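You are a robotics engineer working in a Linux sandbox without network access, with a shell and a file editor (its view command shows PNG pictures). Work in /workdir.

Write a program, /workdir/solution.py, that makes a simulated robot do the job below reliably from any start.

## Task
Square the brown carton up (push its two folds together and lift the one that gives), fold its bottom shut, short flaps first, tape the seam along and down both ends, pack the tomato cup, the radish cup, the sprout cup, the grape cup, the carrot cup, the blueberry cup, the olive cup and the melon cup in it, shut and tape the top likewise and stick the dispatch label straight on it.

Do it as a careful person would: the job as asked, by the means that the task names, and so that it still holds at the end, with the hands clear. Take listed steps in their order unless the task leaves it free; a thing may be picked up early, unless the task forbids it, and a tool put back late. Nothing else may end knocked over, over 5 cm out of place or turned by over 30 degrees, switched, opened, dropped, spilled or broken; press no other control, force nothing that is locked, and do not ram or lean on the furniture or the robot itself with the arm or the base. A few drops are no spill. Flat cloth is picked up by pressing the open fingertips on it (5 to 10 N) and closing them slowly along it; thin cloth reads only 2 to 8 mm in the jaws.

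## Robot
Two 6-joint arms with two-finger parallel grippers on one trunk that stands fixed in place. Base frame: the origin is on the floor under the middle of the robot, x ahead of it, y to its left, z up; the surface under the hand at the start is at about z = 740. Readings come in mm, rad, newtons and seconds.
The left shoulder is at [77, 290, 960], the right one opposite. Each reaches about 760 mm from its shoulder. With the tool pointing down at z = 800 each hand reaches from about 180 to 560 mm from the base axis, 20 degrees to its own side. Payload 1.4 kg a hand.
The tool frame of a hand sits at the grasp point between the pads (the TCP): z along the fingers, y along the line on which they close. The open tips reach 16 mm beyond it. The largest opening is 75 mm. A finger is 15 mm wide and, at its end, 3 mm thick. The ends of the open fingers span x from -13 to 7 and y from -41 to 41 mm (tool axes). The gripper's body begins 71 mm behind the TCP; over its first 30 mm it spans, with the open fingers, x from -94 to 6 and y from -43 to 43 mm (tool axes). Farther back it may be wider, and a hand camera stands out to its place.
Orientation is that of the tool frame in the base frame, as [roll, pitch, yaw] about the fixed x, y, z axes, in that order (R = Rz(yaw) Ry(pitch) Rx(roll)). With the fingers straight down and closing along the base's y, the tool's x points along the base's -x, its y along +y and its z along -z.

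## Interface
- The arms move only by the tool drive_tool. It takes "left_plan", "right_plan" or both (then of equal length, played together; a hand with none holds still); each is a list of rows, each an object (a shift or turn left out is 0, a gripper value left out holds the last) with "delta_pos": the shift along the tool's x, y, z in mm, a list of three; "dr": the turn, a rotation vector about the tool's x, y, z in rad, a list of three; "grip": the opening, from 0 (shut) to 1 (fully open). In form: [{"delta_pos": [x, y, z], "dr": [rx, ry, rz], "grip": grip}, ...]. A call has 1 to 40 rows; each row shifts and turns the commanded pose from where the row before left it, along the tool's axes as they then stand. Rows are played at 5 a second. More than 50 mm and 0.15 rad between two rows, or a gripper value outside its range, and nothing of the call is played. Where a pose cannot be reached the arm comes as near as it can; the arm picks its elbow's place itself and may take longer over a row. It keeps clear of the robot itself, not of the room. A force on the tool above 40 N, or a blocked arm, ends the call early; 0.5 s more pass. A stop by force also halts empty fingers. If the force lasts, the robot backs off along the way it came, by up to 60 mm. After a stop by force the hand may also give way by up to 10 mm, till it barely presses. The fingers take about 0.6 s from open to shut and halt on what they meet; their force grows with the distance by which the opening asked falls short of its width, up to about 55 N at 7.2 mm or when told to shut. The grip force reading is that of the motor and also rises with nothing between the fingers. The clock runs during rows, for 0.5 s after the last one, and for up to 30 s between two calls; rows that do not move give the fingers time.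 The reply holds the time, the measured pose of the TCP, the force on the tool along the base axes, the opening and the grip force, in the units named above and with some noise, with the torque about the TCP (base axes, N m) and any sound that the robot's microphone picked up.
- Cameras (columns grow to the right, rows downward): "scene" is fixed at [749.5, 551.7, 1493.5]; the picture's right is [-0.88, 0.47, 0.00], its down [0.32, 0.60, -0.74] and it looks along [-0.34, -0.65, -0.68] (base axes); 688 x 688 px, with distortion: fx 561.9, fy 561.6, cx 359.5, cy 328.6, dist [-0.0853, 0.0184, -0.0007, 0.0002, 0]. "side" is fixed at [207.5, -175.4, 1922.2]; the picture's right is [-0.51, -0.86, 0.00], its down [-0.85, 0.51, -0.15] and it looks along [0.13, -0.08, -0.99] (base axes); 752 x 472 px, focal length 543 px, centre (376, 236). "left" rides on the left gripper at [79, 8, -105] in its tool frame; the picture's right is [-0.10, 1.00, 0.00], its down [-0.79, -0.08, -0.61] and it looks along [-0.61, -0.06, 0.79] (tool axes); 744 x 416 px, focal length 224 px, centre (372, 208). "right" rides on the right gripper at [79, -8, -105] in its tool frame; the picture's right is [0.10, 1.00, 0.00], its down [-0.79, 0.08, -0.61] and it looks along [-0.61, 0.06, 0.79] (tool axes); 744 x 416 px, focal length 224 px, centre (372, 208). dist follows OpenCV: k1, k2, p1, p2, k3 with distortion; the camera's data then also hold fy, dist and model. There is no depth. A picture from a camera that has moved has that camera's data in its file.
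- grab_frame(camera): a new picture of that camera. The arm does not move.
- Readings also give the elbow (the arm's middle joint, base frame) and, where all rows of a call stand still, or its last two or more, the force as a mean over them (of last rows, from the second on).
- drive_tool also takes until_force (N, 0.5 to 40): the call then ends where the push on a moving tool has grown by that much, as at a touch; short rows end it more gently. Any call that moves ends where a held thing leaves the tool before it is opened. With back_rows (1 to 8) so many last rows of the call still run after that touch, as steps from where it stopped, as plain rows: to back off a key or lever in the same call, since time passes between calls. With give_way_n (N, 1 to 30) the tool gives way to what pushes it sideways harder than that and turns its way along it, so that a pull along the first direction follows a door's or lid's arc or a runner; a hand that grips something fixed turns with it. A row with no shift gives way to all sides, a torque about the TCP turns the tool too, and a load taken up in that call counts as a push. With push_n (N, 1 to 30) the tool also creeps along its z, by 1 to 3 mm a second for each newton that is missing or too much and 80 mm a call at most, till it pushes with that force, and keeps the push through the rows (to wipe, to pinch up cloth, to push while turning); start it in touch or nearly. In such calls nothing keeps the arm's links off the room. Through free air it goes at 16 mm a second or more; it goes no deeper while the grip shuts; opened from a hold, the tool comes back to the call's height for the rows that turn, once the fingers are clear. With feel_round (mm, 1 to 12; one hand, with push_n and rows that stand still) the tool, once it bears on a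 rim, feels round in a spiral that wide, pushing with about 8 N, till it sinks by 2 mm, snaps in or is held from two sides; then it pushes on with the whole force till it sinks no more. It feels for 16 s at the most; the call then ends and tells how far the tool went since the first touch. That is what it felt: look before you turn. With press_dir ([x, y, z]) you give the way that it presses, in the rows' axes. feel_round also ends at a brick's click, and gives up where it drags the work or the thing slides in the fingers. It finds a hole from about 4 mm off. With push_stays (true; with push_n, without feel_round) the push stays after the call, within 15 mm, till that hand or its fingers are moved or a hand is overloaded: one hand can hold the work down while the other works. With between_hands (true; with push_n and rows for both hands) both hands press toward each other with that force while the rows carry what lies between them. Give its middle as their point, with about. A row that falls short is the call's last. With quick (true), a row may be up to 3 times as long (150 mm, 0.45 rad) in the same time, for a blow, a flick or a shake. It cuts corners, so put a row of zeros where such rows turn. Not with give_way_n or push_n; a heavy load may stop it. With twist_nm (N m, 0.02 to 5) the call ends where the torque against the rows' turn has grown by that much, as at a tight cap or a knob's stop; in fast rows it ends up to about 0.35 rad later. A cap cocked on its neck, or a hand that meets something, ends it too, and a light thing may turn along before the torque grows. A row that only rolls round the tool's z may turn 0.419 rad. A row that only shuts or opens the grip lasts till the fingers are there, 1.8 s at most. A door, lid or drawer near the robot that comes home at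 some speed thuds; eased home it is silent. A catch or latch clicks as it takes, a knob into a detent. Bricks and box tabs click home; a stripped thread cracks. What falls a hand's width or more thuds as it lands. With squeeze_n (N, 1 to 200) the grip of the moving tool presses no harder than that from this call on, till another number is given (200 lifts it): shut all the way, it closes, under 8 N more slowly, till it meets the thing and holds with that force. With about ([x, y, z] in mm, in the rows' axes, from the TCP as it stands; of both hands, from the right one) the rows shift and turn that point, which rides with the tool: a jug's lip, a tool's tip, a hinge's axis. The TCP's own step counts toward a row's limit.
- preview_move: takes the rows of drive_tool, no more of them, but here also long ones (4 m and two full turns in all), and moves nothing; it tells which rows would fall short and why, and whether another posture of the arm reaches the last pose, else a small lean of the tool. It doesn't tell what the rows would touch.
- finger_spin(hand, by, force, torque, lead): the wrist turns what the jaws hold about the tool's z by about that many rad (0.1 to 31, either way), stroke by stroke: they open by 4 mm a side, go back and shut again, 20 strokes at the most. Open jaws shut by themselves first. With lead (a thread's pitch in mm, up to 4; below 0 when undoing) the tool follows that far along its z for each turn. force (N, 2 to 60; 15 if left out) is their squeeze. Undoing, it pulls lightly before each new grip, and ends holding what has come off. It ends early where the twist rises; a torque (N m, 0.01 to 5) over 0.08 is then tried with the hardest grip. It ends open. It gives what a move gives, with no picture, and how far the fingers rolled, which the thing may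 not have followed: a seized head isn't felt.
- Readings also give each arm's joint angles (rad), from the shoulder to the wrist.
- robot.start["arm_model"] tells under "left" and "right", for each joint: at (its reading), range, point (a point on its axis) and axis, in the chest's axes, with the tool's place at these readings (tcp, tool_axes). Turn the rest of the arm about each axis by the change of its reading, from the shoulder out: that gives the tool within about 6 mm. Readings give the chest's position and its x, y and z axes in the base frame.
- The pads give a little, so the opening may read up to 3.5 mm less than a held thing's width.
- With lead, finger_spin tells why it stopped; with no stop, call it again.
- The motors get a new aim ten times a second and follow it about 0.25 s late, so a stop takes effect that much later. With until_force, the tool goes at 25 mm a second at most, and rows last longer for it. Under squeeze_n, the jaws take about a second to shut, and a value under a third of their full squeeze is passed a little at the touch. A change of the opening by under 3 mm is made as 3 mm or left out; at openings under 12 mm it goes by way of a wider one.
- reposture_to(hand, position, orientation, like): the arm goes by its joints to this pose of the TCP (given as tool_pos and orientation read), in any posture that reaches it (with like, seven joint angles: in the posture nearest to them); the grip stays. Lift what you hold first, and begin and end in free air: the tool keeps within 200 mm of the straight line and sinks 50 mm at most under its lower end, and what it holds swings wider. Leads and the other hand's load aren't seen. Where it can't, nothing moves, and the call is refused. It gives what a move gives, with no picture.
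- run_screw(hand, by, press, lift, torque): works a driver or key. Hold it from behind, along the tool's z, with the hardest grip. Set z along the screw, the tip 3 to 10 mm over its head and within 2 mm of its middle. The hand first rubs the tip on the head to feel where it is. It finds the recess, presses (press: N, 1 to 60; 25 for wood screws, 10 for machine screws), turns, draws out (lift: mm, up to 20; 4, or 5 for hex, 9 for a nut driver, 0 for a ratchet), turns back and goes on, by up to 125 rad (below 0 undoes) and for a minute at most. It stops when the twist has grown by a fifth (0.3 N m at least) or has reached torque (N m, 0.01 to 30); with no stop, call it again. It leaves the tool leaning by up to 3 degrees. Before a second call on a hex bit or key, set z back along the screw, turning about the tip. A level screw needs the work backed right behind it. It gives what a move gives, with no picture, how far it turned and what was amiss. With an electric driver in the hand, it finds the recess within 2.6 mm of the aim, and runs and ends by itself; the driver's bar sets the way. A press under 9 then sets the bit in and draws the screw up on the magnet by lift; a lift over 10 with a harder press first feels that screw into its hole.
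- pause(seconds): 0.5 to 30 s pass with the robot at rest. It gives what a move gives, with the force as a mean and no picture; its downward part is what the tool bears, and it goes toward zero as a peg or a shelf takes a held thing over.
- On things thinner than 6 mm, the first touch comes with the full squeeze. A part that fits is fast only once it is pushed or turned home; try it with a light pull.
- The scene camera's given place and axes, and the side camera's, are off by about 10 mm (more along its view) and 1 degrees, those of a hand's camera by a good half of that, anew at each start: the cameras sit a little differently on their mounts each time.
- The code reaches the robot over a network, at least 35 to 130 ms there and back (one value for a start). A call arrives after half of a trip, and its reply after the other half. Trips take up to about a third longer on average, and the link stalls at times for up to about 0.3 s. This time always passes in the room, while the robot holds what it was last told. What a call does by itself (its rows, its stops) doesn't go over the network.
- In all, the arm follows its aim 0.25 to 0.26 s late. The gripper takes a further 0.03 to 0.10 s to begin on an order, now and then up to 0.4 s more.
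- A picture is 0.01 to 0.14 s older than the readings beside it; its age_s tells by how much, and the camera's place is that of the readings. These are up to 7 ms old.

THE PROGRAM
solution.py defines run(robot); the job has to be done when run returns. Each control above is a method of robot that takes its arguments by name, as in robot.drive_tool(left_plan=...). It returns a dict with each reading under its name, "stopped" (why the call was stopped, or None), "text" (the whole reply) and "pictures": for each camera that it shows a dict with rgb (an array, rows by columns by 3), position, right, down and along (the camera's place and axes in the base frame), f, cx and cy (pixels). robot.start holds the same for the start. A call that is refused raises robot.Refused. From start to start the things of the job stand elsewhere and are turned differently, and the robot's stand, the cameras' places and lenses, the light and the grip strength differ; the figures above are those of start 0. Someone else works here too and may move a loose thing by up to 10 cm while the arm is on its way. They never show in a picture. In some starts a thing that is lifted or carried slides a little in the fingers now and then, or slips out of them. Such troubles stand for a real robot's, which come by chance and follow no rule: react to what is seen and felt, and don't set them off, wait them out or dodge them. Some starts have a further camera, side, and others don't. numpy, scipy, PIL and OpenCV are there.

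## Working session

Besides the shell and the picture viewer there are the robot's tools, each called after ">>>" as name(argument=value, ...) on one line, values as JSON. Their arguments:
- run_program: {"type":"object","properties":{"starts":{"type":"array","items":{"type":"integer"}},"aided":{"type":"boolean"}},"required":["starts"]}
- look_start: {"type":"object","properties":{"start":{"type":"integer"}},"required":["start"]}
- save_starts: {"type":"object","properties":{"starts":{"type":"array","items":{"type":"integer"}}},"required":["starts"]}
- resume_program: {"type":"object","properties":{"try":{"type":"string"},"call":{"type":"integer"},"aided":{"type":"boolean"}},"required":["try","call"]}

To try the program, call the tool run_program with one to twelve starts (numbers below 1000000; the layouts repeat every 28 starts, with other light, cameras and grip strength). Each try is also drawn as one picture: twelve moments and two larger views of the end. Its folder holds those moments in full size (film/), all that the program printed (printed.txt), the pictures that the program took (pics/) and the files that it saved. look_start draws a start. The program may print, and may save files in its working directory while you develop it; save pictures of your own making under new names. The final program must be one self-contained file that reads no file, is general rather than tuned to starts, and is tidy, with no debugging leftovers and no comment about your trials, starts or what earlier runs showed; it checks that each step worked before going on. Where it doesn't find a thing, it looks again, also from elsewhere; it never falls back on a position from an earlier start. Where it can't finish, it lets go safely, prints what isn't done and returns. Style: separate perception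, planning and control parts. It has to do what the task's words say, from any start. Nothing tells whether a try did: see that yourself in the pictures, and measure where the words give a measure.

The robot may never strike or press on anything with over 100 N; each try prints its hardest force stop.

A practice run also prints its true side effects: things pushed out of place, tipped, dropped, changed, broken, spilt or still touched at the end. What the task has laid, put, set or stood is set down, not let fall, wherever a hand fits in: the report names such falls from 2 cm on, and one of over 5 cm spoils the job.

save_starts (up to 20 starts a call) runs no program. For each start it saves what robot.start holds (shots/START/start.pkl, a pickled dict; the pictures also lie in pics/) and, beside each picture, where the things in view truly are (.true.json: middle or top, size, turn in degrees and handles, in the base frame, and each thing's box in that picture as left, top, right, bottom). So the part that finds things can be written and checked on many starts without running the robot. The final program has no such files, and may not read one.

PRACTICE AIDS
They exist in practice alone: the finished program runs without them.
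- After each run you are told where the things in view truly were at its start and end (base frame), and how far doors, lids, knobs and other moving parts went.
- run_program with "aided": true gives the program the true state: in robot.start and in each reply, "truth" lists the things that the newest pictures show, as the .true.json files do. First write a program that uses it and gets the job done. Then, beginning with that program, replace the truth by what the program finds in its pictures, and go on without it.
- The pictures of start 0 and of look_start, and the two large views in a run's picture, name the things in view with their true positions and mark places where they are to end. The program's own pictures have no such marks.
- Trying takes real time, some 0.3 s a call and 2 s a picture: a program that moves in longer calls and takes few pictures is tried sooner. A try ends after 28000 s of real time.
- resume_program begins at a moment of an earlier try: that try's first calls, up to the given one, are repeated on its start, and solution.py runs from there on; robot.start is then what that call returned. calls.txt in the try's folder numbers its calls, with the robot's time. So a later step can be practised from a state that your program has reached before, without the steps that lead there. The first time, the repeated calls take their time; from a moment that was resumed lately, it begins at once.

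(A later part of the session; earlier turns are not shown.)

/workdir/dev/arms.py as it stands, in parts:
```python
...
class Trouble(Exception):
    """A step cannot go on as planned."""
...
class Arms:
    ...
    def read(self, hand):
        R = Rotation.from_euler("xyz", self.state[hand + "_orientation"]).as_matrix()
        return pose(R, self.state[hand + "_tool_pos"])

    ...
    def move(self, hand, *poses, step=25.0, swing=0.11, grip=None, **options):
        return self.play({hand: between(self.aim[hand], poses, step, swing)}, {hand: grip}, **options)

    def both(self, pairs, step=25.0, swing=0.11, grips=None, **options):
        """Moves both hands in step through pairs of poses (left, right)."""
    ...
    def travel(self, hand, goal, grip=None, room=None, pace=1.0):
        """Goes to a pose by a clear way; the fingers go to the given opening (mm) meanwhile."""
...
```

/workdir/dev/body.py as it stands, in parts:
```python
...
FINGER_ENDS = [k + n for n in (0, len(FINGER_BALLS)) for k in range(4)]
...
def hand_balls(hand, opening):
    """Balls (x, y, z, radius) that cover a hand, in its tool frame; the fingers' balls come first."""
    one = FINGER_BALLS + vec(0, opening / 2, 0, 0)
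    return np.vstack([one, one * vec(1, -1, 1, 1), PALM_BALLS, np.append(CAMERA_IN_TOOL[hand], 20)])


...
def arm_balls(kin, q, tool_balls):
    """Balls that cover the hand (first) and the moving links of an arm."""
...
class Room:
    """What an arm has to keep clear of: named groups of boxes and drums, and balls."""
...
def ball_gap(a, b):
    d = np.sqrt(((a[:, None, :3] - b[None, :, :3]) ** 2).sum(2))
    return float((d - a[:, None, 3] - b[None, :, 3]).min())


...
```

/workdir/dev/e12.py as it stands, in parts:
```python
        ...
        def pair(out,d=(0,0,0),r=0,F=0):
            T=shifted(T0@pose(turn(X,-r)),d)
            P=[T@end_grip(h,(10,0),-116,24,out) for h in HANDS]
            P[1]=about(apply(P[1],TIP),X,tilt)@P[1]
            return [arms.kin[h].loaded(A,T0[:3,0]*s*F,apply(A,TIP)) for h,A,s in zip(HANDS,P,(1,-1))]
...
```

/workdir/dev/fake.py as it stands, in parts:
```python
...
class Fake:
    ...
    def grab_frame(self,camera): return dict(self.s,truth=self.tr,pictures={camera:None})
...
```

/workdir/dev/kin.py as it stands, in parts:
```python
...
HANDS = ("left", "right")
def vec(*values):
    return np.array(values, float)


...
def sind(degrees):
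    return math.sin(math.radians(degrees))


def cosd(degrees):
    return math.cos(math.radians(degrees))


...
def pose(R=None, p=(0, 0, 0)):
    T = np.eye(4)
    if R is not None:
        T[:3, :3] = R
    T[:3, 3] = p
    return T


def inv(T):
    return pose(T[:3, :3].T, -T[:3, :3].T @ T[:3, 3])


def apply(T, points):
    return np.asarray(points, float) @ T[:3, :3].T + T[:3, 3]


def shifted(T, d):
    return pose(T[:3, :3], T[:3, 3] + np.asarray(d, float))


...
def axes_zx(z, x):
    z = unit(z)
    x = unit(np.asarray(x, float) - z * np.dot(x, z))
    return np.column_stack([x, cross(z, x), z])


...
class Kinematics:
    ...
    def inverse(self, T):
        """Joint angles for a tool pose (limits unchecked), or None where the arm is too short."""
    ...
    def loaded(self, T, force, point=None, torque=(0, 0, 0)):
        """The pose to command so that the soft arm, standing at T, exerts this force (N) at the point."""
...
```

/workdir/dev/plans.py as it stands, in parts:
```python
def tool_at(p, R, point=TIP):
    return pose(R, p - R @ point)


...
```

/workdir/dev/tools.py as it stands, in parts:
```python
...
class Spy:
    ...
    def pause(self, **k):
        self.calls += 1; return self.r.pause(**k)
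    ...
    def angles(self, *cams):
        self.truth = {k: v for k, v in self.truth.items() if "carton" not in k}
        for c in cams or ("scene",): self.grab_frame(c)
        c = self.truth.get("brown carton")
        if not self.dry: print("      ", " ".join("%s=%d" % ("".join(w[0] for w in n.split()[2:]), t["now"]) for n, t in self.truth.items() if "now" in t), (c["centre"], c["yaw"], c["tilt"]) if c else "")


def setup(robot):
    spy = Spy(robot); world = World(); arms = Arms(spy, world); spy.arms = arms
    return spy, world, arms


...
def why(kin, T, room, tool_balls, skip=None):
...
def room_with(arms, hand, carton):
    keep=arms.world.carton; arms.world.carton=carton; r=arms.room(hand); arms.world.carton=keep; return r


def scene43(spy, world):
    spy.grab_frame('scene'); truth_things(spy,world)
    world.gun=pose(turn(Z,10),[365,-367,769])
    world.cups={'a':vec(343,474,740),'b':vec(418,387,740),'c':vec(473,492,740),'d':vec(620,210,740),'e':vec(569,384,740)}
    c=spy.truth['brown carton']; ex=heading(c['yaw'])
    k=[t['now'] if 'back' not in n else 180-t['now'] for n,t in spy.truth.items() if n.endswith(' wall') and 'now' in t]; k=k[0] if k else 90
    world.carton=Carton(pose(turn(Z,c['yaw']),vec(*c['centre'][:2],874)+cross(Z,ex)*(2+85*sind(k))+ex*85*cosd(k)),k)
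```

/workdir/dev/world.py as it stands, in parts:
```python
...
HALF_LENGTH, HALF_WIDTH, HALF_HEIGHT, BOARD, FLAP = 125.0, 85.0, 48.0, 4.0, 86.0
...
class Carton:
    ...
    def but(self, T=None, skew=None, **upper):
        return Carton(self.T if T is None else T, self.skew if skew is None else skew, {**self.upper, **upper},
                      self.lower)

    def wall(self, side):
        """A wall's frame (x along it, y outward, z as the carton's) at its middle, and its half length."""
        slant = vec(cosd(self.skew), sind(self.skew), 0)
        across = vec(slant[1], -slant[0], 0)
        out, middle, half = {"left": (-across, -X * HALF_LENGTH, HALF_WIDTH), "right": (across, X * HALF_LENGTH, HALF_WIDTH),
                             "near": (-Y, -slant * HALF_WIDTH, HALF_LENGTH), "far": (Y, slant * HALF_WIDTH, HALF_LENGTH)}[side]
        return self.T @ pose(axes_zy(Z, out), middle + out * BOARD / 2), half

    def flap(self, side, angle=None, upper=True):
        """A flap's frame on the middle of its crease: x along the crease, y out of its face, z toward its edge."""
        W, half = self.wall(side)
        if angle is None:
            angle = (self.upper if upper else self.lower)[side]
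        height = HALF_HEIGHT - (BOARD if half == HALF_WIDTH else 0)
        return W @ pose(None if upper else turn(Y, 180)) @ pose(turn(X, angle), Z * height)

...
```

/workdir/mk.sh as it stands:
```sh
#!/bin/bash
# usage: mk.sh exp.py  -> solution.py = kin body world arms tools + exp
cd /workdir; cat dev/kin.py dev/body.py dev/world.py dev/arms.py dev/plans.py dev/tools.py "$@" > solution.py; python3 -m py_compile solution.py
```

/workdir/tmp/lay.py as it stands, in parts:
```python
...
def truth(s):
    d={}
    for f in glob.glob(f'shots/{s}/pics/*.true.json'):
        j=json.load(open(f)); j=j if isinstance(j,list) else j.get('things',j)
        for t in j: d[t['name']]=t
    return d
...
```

```bash
cd /workdir; python3 - <<'E'
import numpy as np
for l in open('runs/052_start11/log.txt'):
    d=eval(l)
    if 0<d['n']<9: s=d['s']; print(d['n'],s['t'],d['tag'],s['right_tool_pos'],np.round(np.array(d['aim']['right'])[:3,3]),s['right_opening'],s['left_tool_pos'])
    elif d['n']<0 and d['t']<156: print([ (t['name'][13:],t['centre'],t.get('now')) for t in d['truth'] if 'right bot' in t['name'] or t['name']=='brown carton'])
E
python3 mont.py 52 scene 3 0.9 0:3 150,60,520,430
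```

```text
[('', [306.0, 8.0, 874.0], None), ('right bottom flap', [394.0, -75.0, 935.0], 67.3)]
2 144.2 run [407.3, -124.9, 1013.6] [ 407. -125. 1014.] 43.9 [369.1, 275.3, 1011.1]
3 145.4 run [406.3, -126.0, 1011.6] [ 407. -125. 1014.] 0.0 [369.3, 275.4, 1011.1]
4 148.7 run> [394.3, -81.1, 982.8] [393. -80. 983.] 0.0 [369.4, 275.4, 1011.2]
5 151.5 run [389.4, -73.1, 896.7] [388. -76. 896.] 0.0 [369.5, 275.4, 1011.2]
[('', [304.0, -55.0, 874.0], None), ('right bottom flap', [394.0, -140.0, 922.0], 85.0)]
7 153.2 run [393.3, -81.7, 980.5] [393. -80. 983.] 0.0 [369.5, 275.4, 1011.2]
[('', [304.0, -55.0, 874.0], None), ('right bottom flap', [394.0, -141.0, 925.0], 80.7)]
runs/052_start11 3 (333, 999, 3)
```

View /workdir/tmp/m.png

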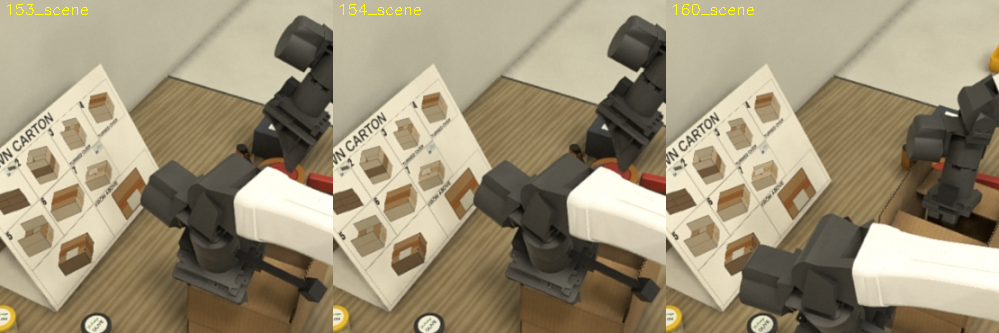

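```bash
cd /workdir
cat >> dev/tools.py <<'E'


def logged(run):
    import glob
    return {d["n"]: d for d in map(eval, open(glob.glob("/workdir/runs/%03d_*" % run)[0] + "/log.txt")) if d["n"] > 0}


def logged_aim(run, n):
    return {h: np.array(T) for h, T in logged(run)[n]["aim"].items()}
E
cat > dev/e18.py <<'E'


def run(robot):
    spy,world,arms=setup(robot); spy.verbose=False
    A={n:logged_aim(51,n) for n in (11,13,15,17,19)}
    arms.aim=dict(A[19]); pair=lambda n:[A[n][h] for h in HANDS]
    up=[shifted(T,Z*25) for T in pair(11)]
    for wait in (30,0,0,30):
        if wait: arms.state=spy.pause(seconds=wait)
        spy.angles(); arms.both([pair(n) for n in (17,15,13,11)]+[up],step=20); spy.angles()
        if wait: arms.state=spy.pause(seconds=10); spy.angles()
        arms.both([pair(n) for n in (11,13,15,17,19)],step=12)
E
./mk.sh dev/e18.py; python3 dev/fake.py 51 117 | cut -c1-250 | head -3
```

```text
(no output)
```

>>> resume_program(try="051_start11", call=117, aided=true)

```text
start 11: the program ran to its end; ended at 245 s after 22 calls; force stops 0; side effects: cup carton left bottom is still touched; cup carton right bottom is still touched; picture: runs/053_start11/film.png
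truly, at the start (base frame, mm): brown carton middle [435.0, 65.0, 742.0], turned -90.0 degrees; tomato cup middle [408.0, 251.0, 770.0], turned 72.0 degrees; brown carton inside top [393.0, 65.0, 828.0], turned -90.0 degrees; radish cup middle [323.0, -532.0, 770.0], turned 174.0 degrees; sprout cup middle [404.0, 373.0, 770.0], turned 97.0 degrees; grape cup middle [504.0, 273.0, 770.0], turned 157.0 degrees; carrot cup middle [660.0, 352.0, 770.0], turned 110.0 degrees; blueberry cup middle [569.0, 384.0, 770.0], turned 164.0 degrees; olive cup middle [620.0, 210.0, 770.0], turned -94.0 degrees; melon cup middle [778.0, 278.0, 770.0], turned -145.0 degrees; dispatch label middle [510.0, -475.0, 815.0], turned -90.0 degrees; brown carton back bottom flap middle [344.0, -105.0, 752.0], turned to 0.0 degrees (shut 90.0, open 0.0); brown carton front bottom flap middle [344.0, 65.0, 742.0], turned to 0.0 degrees (shut 90.0, open 0.0); brown carton left bottom flap middle [348.0, 105.0, 749.0], turned to 0.0 degrees (shut 90.0, open 0.0); brown carton back wall middle [435.0, -105.0, 752.0], turned to 178.0 degrees (shut 90.0, open 0.0); brown carton left wall middle [435.0, 105.0, 749.0], turned to 2.0 degrees (shut 90.0, open 0.0)
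truly, at the end (base frame, mm): brown carton middle [305.0, 8.0, 874.0], turned -89.0 degrees; tomato cup middle [346.0, 475.0, 770.0], turned 82.0 degrees; brown carton inside top [392.0, 9.0, 916.0], turned -89.0 degrees; radish cup middle [323.0, -532.0, 770.0], turned 174.0 degrees; sprout cup middle [414.0, 380.0, 770.0], turned 100.0 degrees; grape cup middle [475.0, 489.0, 770.0], turned 155.0 degrees; carrot cup middle [660.0, 352.0, 770.0], turned 110.0 degrees; blueberry cup middle [569.0, 384.0, 770.0], turned 164.0 degrees; olive cup middle [620.0, 210.0, 770.0], turned -94.0 degrees; melon cup middle [778.0, 278.0, 770.0], turned -145.0 degrees; dispatch label middle [510.0, -475.0, 815.0], turned -90.0 degrees; brown carton right bottom flap middle [393.0, -84.0, 888.0], turned to 133.8 degrees (shut 90.0, open 0.0); brown carton left bottom flap middle [391.0, 101.0, 896.0], turned to 120.8 degrees (shut 90.0, open 0.0); brown carton right wall middle [394.0, -116.0, 874.0], turned to 91.3 degrees (shut 90.0, open 0.0); brown carton left wall middle [390.0, 138.0, 874.0], turned to 91.3 degrees (shut 90.0, open 0.0); brown carton front bottom flap middle [305.0, 8.0, 965.0], turned to 0.4 degrees (shut 90.0, open 0.0)
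truly, parts that move: brown carton back bottom flap turns from 90 (shut) to 0 (open) degrees: 0 at the start, 0 to 1.5 on the way, 1.2 at the end; brown carton front bottom flap turns from 90 (shut) to 0 (open) degrees: 0 at the start, 0 to 0.5 on the way, 0.4 at the end; brown carton left bottom flap turns from 90 (shut) to 0 (open) degrees: 0 at the start, 0 to 121.9 on the way, 120.8 at the end; brown carton back wall turns from 90 (shut) to 0 (open) degrees: 178 at the start, 99 to 178 on the way, 99 at the end; brown carton left wall turns from 90 (shut) to 0 (open) degrees: 2 at the start, 2 to 91.6 on the way, 91.3 at the end; brown carton right bottom flap turns from 90 (shut) to 0 (open) degrees: -0 at the start, -0 to 133.8 on the way, 133.8 at the end; brown carton right wall turns from 90 (shut) to 0 (open) degrees: 81 at the start, 81 to 91.6 on the way, 91.3 at the end
       rbf=132 lbf=118 rw=91 lw=91 fbf=0 ([305.0, 8.0, 874.0], -89.0, 90)
       rbf=80 lbf=71 fbf=0 bbf=1 rw=91 ([305.0, 8.0, 874.0], -89.0, 90)
       rbf=80 lbf=71 fbf=0 bbf=1 rw=91 ([305.0, 8.0, 874.0], -89.0, 90)
       rbf=132 lbf=120 rw=91 lw=91 fbf=0 ([305.0, 8.0, 874.0], -89.0, 90)
       rbf=80 lbf=71 fbf=0 bbf=1 rw=91 ([305.0, 8.0, 874.0], -89.0, 90)
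       rbf=133 lbf=121 rw=91 lw=91 fbf=0 ([305.0, 8.0, 874.0], -89.0, 90)
       rbf=80 lbf=72 fbf=0 bbf=1 rw=91 ([305.0, 8.0, 874.0], -89.0, 90)
       rbf=132 lbf=121 rw=91 lw=91 fbf=0 ([305.0, 8.0, 874.0], -89.0, 90)
       rbf=80 lbf=73 fbf=0 bbf=1 rw=91 ([305.0, 8.0, 874.0], -89.0, 90)
       rbf=80 lbf=73 fbf=0 bbf=1 rw=91 ([305.0, 8.0, 874.0], -89.0, 90)
```

```bash
cd /workdir
cat > dev/e19.py <<'E'


HOOK_KEYS = np.array([[0, 35, 11, 0, 56, 20], [45, 35, 11, 0, 56, 20], [60, 36, 8, 25, 44, 16], [90, 36, 0, 80, 14, 4],
                      [120, 28, 0, 90, 14, 0], [155, 16, 0, 90, 14, 0]], float)


def hook_pose(carton, hand, angle, off=0.0, radius=63.0):
    lean, tilt, roll, opening, aside = (np.interp(angle, HOOK_KEYS[:, 0], column) for column in HOOK_KEYS.T[1:])
    inward, away = -carton.wall(hand)[0][:3, 1], carton.T[:3, 1]
    R = axes_zx((inward * sind(lean) - Z * cosd(lean)) * cosd(tilt) + away * sind(tilt), -away * cosd(roll) - inward * sind(roll))
    point = vec(0, opening / 2 if hand == "left" else -opening / 2, 15)
    F = carton.flap(hand, angle)
    place = apply(F, [-aside, BOARD / 2 + off, radius])
    return tool_at(place, R, point), place, -F[:3, 1], opening


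def press_through(spy, arms, steps, F0, lo=2, hi=10):
    """steps: list of {hand: (pose, place, normal, opening)}"""
    F={h:F0 for h in steps[0]}
    for k,st in enumerate(steps):
        aim=lambda h,f: arms.kin[h].loaded(st[h][0],st[h][2]*f,st[h][1])
        arms.both([[aim(h,F[h]*(0.5 if k==0 else 1)) for h in HANDS]],step=8,swing=0.08,grips={h:st[h][3] for h in HANDS})
        s=''
        for h in HANDS:
            T,place,n,_=st[h]; pt=apply(inv(T),place); d=place-apply(arms.read(h),pt)
            give=(apply(aim(h,1),pt)-place)@n
            s+=' %s F%.1f lag %.0f'%(h[0],F[h],d@n)
            if k: F[h]=float(np.clip(F[h]+0.6*(d@n)/(give+0.4),lo,hi))
        if not spy.dry: print(k,s,end='')
        spy.angles('scene')
        kk=[t['now'] for n,t in spy.truth.items() if n.endswith('t wall')]
        if kk and abs(kk[0]-90)>25: raise Trouble('collapse')


def check(arms, steps, carts, skip=FINGER_ENDS):
    for st,c in zip(steps,carts):
        b={h:arm_balls(arms.kin[h],arms.kin[h].inverse(st[h][0]),hand_balls(h,st[h][3])) for h in HANDS}
        g=room_with(arms,'left',c).groups
        print('   ',[why(arms.kin[h],st[h][0],Room(g),hand_balls(h,st[h][3]),skip) for h in HANDS],round(ball_gap(b['left'],b['right'])))


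def fold_short(spy,world,arms,angles,hold):
    c=world.carton
    steps=[{h:hook_pose(c,h,a) for h in HANDS} for a in angles]
    if spy.dry: check(arms,steps,[c.but(left=a,right=a) for a in angles])
    for h in HANDS: arms.travel(h,hook_pose(c,h,0,30,70)[0],grip=56)
    press_through(spy,arms,steps,5)
    arms.state=spy.pause(seconds=hold)
    arms.both([[st[h][0] for h in HANDS] for st,a in list(zip(steps,angles))[-2::-1] if a>=90],step=15)
    arms.both([[shifted(steps[angles.index(90)][h][0],Z*z+c.T[:3,0]*s*x) for h,s in zip(HANDS,(-1,1))] for z,x in ((30,10),(70,70))]); spy.angles('scene')


def long_pose(carton, hand, side, angle, off=0.0):
    """Closed fingers that come from the hand's own side; the far flap is drawn by their flat side."""
    inward, away = -carton.wall(hand)[0][:3, 1], carton.T[:3, 1]
    lean, tilt = (36, -2) if side == "far" else (32, 32)
    R = axes_zx((inward * sind(lean) - Z * cosd(lean)) * cosd(tilt) + away * sind(tilt), -away if side == "far" else -inward - away * 0.5)
    F = carton.flap(side, angle)
    place = apply(F, [0, BOARD / 2 + off, 64])
    return tool_at(place, R, vec(6, 0, 14)), place, -F[:3, 1], 0


def fold_long(spy,world,arms):
    c=world.carton; angles=[0,15,30,45,60,75,88]; side=dict(left='far',right='near')
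    steps=[{h:long_pose(c,h,side[h],a) for h in HANDS} for a in angles]
    if spy.dry: check(arms,steps,[c.but(far=a,near=a) for a in angles])
    for h in HANDS: arms.travel(h,long_pose(c,h,side[h],0,25)[0],grip=0)
    press_through(spy,arms,steps,7,3,13)
    arms.state=spy.pause(seconds=10)
    arms.both([[long_pose(c,h,side[h],a,o)[0] for h in HANDS] for a,o in ((70,0),(50,5),(40,25))]); spy.angles('scene')
    arms.both([[shifted(arms.aim[h],c.T[:3,0]*s*90+Z*15) for h,s in zip(HANDS,(-1,1))]]); spy.angles('scene')


def run(robot):
    spy,world,arms=setup(robot); spy.verbose=False
    arms.move('right',arms.aim['right']@pose(None,-Z*35)); scene43(spy,world); c=world.carton=world.carton.but(skew=88)
    fold_short(spy,world,arms,[0,15,30,45,60,75,90,105,120,135,148],12)
    scene43(spy,world); c=world.carton=world.carton.but(left=88,right=88)
    fold_long(spy,world,arms)
    spy.grab_frame('side')
E
./mk.sh dev/e19.py && python3 dev/fake.py 43 98 | cut -c1-250
```

```text
    ['j3 0.58 left flap/b4 22', 'j3 0.59 right flap/b15 23'] 165
    ['j3 0.61 left flap/b4 28', 'j3 0.62 right flap/b15 28'] 134
    ['j3 0.66 left flap/b4 33', 'j3 0.66 far flap/b17 22'] 105
    ['j3 0.71 left flap/b4 35', 'j3 0.71 far flap/b20 16'] 80
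    ['j3 0.73 near flap/b33 20', 'j3 0.72 far flap/b20 8'] 77
    ['j3 0.71 near flap/b18 24', 'j3 0.72 far flap/b21 13'] 51
    ['j3 0.69 left flap/b4 28', 'j3 0.72 right flap/b15 27'] 47
    ['j3 0.71 left flap/b4 23', 'j3 0.73 right flap/b15 23'] 37
    ['j3 0.72 left flap/b15 17', 'j3 0.74 right flap/b15 17'] 37
    ['j3 0.70 left flap/b15 10', 'j3 0.71 right flap/b15 10'] 37
    ['j3 0.68 left flap/b15 4', 'j3 0.68 right flap/b15 4'] 43Traceback (most recent call last):
  File "/workdir/dev/fake.py", line 37, in <module>
    G['run'](Fake(st,tr))
    ~~~~~~~~^^^^^^^^^^^^^
  File "solution.py", line 989, in run
    fold_long(spy,world,arms)
    ~~~~~~~~~^^^^^^^^^^^^^^^^
  File "solution.py", line 976, in fold_long
    if spy.dry: check(arms,steps,[c.but(far=a,near=a) for a in angles])
                ~~~~~^^^^^^^^^^^^^^^^^^^^^^^^^^^^^^^^^^^^^^^^^^^^^^^^^^
  File "solution.py", line 947, in check
    b={h:arm_balls(arms.kin[h],arms.kin[h].inverse(st[h][0]),hand_balls(h,st[h][3])) for h in HANDS}
         ~~~~~~~~~^^^^^^^^^^^^^^^^^^^^^^^^^^^^^^^^^^^^^^^^^^^^^^^^^^^^^^^^^^^^^^^^^^
  File "solution.py", line 258, in arm_balls
    links = kin.chain(q)
  File "solution.py", line 143, in chain
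    R = rot(self.axes[k] * (q[k] - self.q0[k]))
                            ~^^^
TypeError: 'NoneType' object is not subscriptable
```

```bash
cd /workdir && wc -l dev/*.py && cat mk.sh && cat dev/e19.py
```

```text
  118 dev/arms.py
  179 dev/body.py
   21 dev/cam.py
  241 dev/ctl.py
   20 dev/e1.py
   41 dev/e10.py
   28 dev/e11.py
   29 dev/e12.py
   27 dev/e13.py
   20 dev/e14.py
   46 dev/e15.py
   45 dev/e16.py
   65 dev/e17.py
   12 dev/e18.py
   80 dev/e19.py
   19 dev/e2.py
   11 dev/e3.py
   16 dev/e4.py
   19 dev/e5.py
   14 dev/e6.py
   18 dev/e7.py
   31 dev/e8.py
   28 dev/e9.py
   37 dev/fake.py
  218 dev/kin.py
  159 dev/plans.py
   46 dev/t0.py
  131 dev/tools.py
  105 dev/world.py
 1824 total
#!/bin/bash
# usage: mk.sh exp.py  -> solution.py = kin body world arms tools + exp
cd /workdir; cat dev/kin.py dev/body.py dev/world.py dev/arms.py dev/plans.py dev/tools.py "$@" > solution.py; python3 -m py_compile solution.py


HOOK_KEYS = np.array([[0, 35, 11, 0, 56, 20], [45, 35, 11, 0, 56, 20], [60, 36, 8, 25, 44, 16], [90, 36, 0, 80, 14, 4],
                      [120, 28, 0, 90, 14, 0], [155, 16, 0, 90, 14, 0]], float)


def hook_pose(carton, hand, angle, off=0.0, radius=63.0):
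    lean, tilt, roll, opening, aside = (np.interp(angle, HOOK_KEYS[:, 0], column) for column in HOOK_KEYS.T[1:])
    inward, away = -carton.wall(hand)[0][:3, 1], carton.T[:3, 1]
    R = axes_zx((inward * sind(lean) - Z * cosd(lean)) * cosd(tilt) + away * sind(tilt), -away * cosd(roll) - inward * sind(roll))
    point = vec(0, opening / 2 if hand == "left" else -opening / 2, 15)
    F = carton.flap(hand, angle)
    place = apply(F, [-aside, BOARD / 2 + off, radius])
    return tool_at(place, R, point), place, -F[:3, 1], opening


def press_through(spy, arms, steps, F0, lo=2, hi=10):
    """steps: list of {hand: (pose, place, normal, opening)}"""
    F={h:F0 for h in steps[0]}
    for k,st in enumerate(steps):
        aim=lambda h,f: arms.kin[h].loaded(st[h][0],st[h][2]*f,st[h][1])
        arms.both([[aim(h,F[h]*(0.5 if k==0 else 1)) for h in HANDS]],step=8,swing=0.08,grips={h:st[h][3] for h in HANDS})
        s=''
        for h in HANDS:
            T,place,n,_=st[h]; pt=apply(inv(T),place); d=place-apply(arms.read(h),pt)
            give=(apply(aim(h,1),pt)-place)@n
            s+=' %s F%.1f lag %.0f'%(h[0],F[h],d@n)
            if k: F[h]=float(np.clip(F[h]+0.6*(d@n)/(give+0.4),lo,hi))
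        if not spy.dry: print(k,s,end='')
        spy.angles('scene')
        kk=[t['now'] for n,t in spy.truth.items() if n.endswith('t wall')]
        if kk and abs(kk[0]-90)>25: raise Trouble('collapse')


def check(arms, steps, carts, skip=FINGER_ENDS):
    for st,c in zip(steps,carts):
        b={h:arm_balls(arms.kin[h],arms.kin[h].inverse(st[h][0]),hand_balls(h,st[h][3])) for h in HANDS}
        g=room_with(arms,'left',c).groups
        print('   ',[why(arms.kin[h],st[h][0],Room(g),hand_balls(h,st[h][3]),skip) for h in HANDS],round(ball_gap(b['left'],b['right'])))


def fold_short(spy,world,arms,angles,hold):
    c=world.carton
    steps=[{h:hook_pose(c,h,a) for h in HANDS} for a in angles]
    if spy.dry: check(arms,steps,[c.but(left=a,right=a) for a in angles])
    for h in HANDS: arms.travel(h,hook_pose(c,h,0,30,70)[0],grip=56)
    press_through(spy,arms,steps,5)
    arms.state=spy.pause(seconds=hold)
    arms.both([[st[h][0] for h in HANDS] for st,a in list(zip(steps,angles))[-2::-1] if a>=90],step=15)
    arms.both([[shifted(steps[angles.index(90)][h][0],Z*z+c.T[:3,0]*s*x) for h,s in zip(HANDS,(-1,1))] for z,x in ((30,10),(70,70))]); spy.angles('scene')


def long_pose(carton, hand, side, angle, off=0.0):
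    """Closed fingers that come from the hand's own side; the far flap is drawn by their flat side."""
    inward, away = -carton.wall(hand)[0][:3, 1], carton.T[:3, 1]
    lean, tilt = (36, -2) if side == "far" else (32, 32)
    R = axes_zx((inward * sind(lean) - Z * cosd(lean)) * cosd(tilt) + away * sind(tilt), -away if side == "far" else -inward - away * 0.5)
    F = carton.flap(side, angle)
    place = apply(F, [0, BOARD / 2 + off, 64])
    return tool_at(place, R, vec(6, 0, 14)), place, -F[:3, 1], 0


def fold_long(spy,world,arms):
    c=world.carton; angles=[0,15,30,45,60,75,88]; side=dict(left='far',right='near')
    steps=[{h:long_pose(c,h,side[h],a) for h in HANDS} for a in angles]
    if spy.dry: check(arms,steps,[c.but(far=a,near=a) for a in angles])
    for h in HANDS: arms.travel(h,long_pose(c,h,side[h],0,25)[0],grip=0)
    press_through(spy,arms,steps,7,3,13)
    arms.state=spy.pause(seconds=10)
    arms.both([[long_pose(c,h,side[h],a,o)[0] for h in HANDS] for a,o in ((70,0),(50,5),(40,25))]); spy.angles('scene')
    arms.both([[shifted(arms.aim[h],c.T[:3,0]*s*90+Z*15) for h,s in zip(HANDS,(-1,1))]]); spy.angles('scene')


def run(robot):
    spy,world,arms=setup(robot); spy.verbose=False
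    arms.move('right',arms.aim['right']@pose(None,-Z*35)); scene43(spy,world); c=world.carton=world.carton.but(skew=88)
    fold_short(spy,world,arms,[0,15,30,45,60,75,90,105,120,135,148],12)
    scene43(spy,world); c=world.carton=world.carton.but(left=88,right=88)
    fold_long(spy,world,arms)
    spy.grab_frame('side')
```

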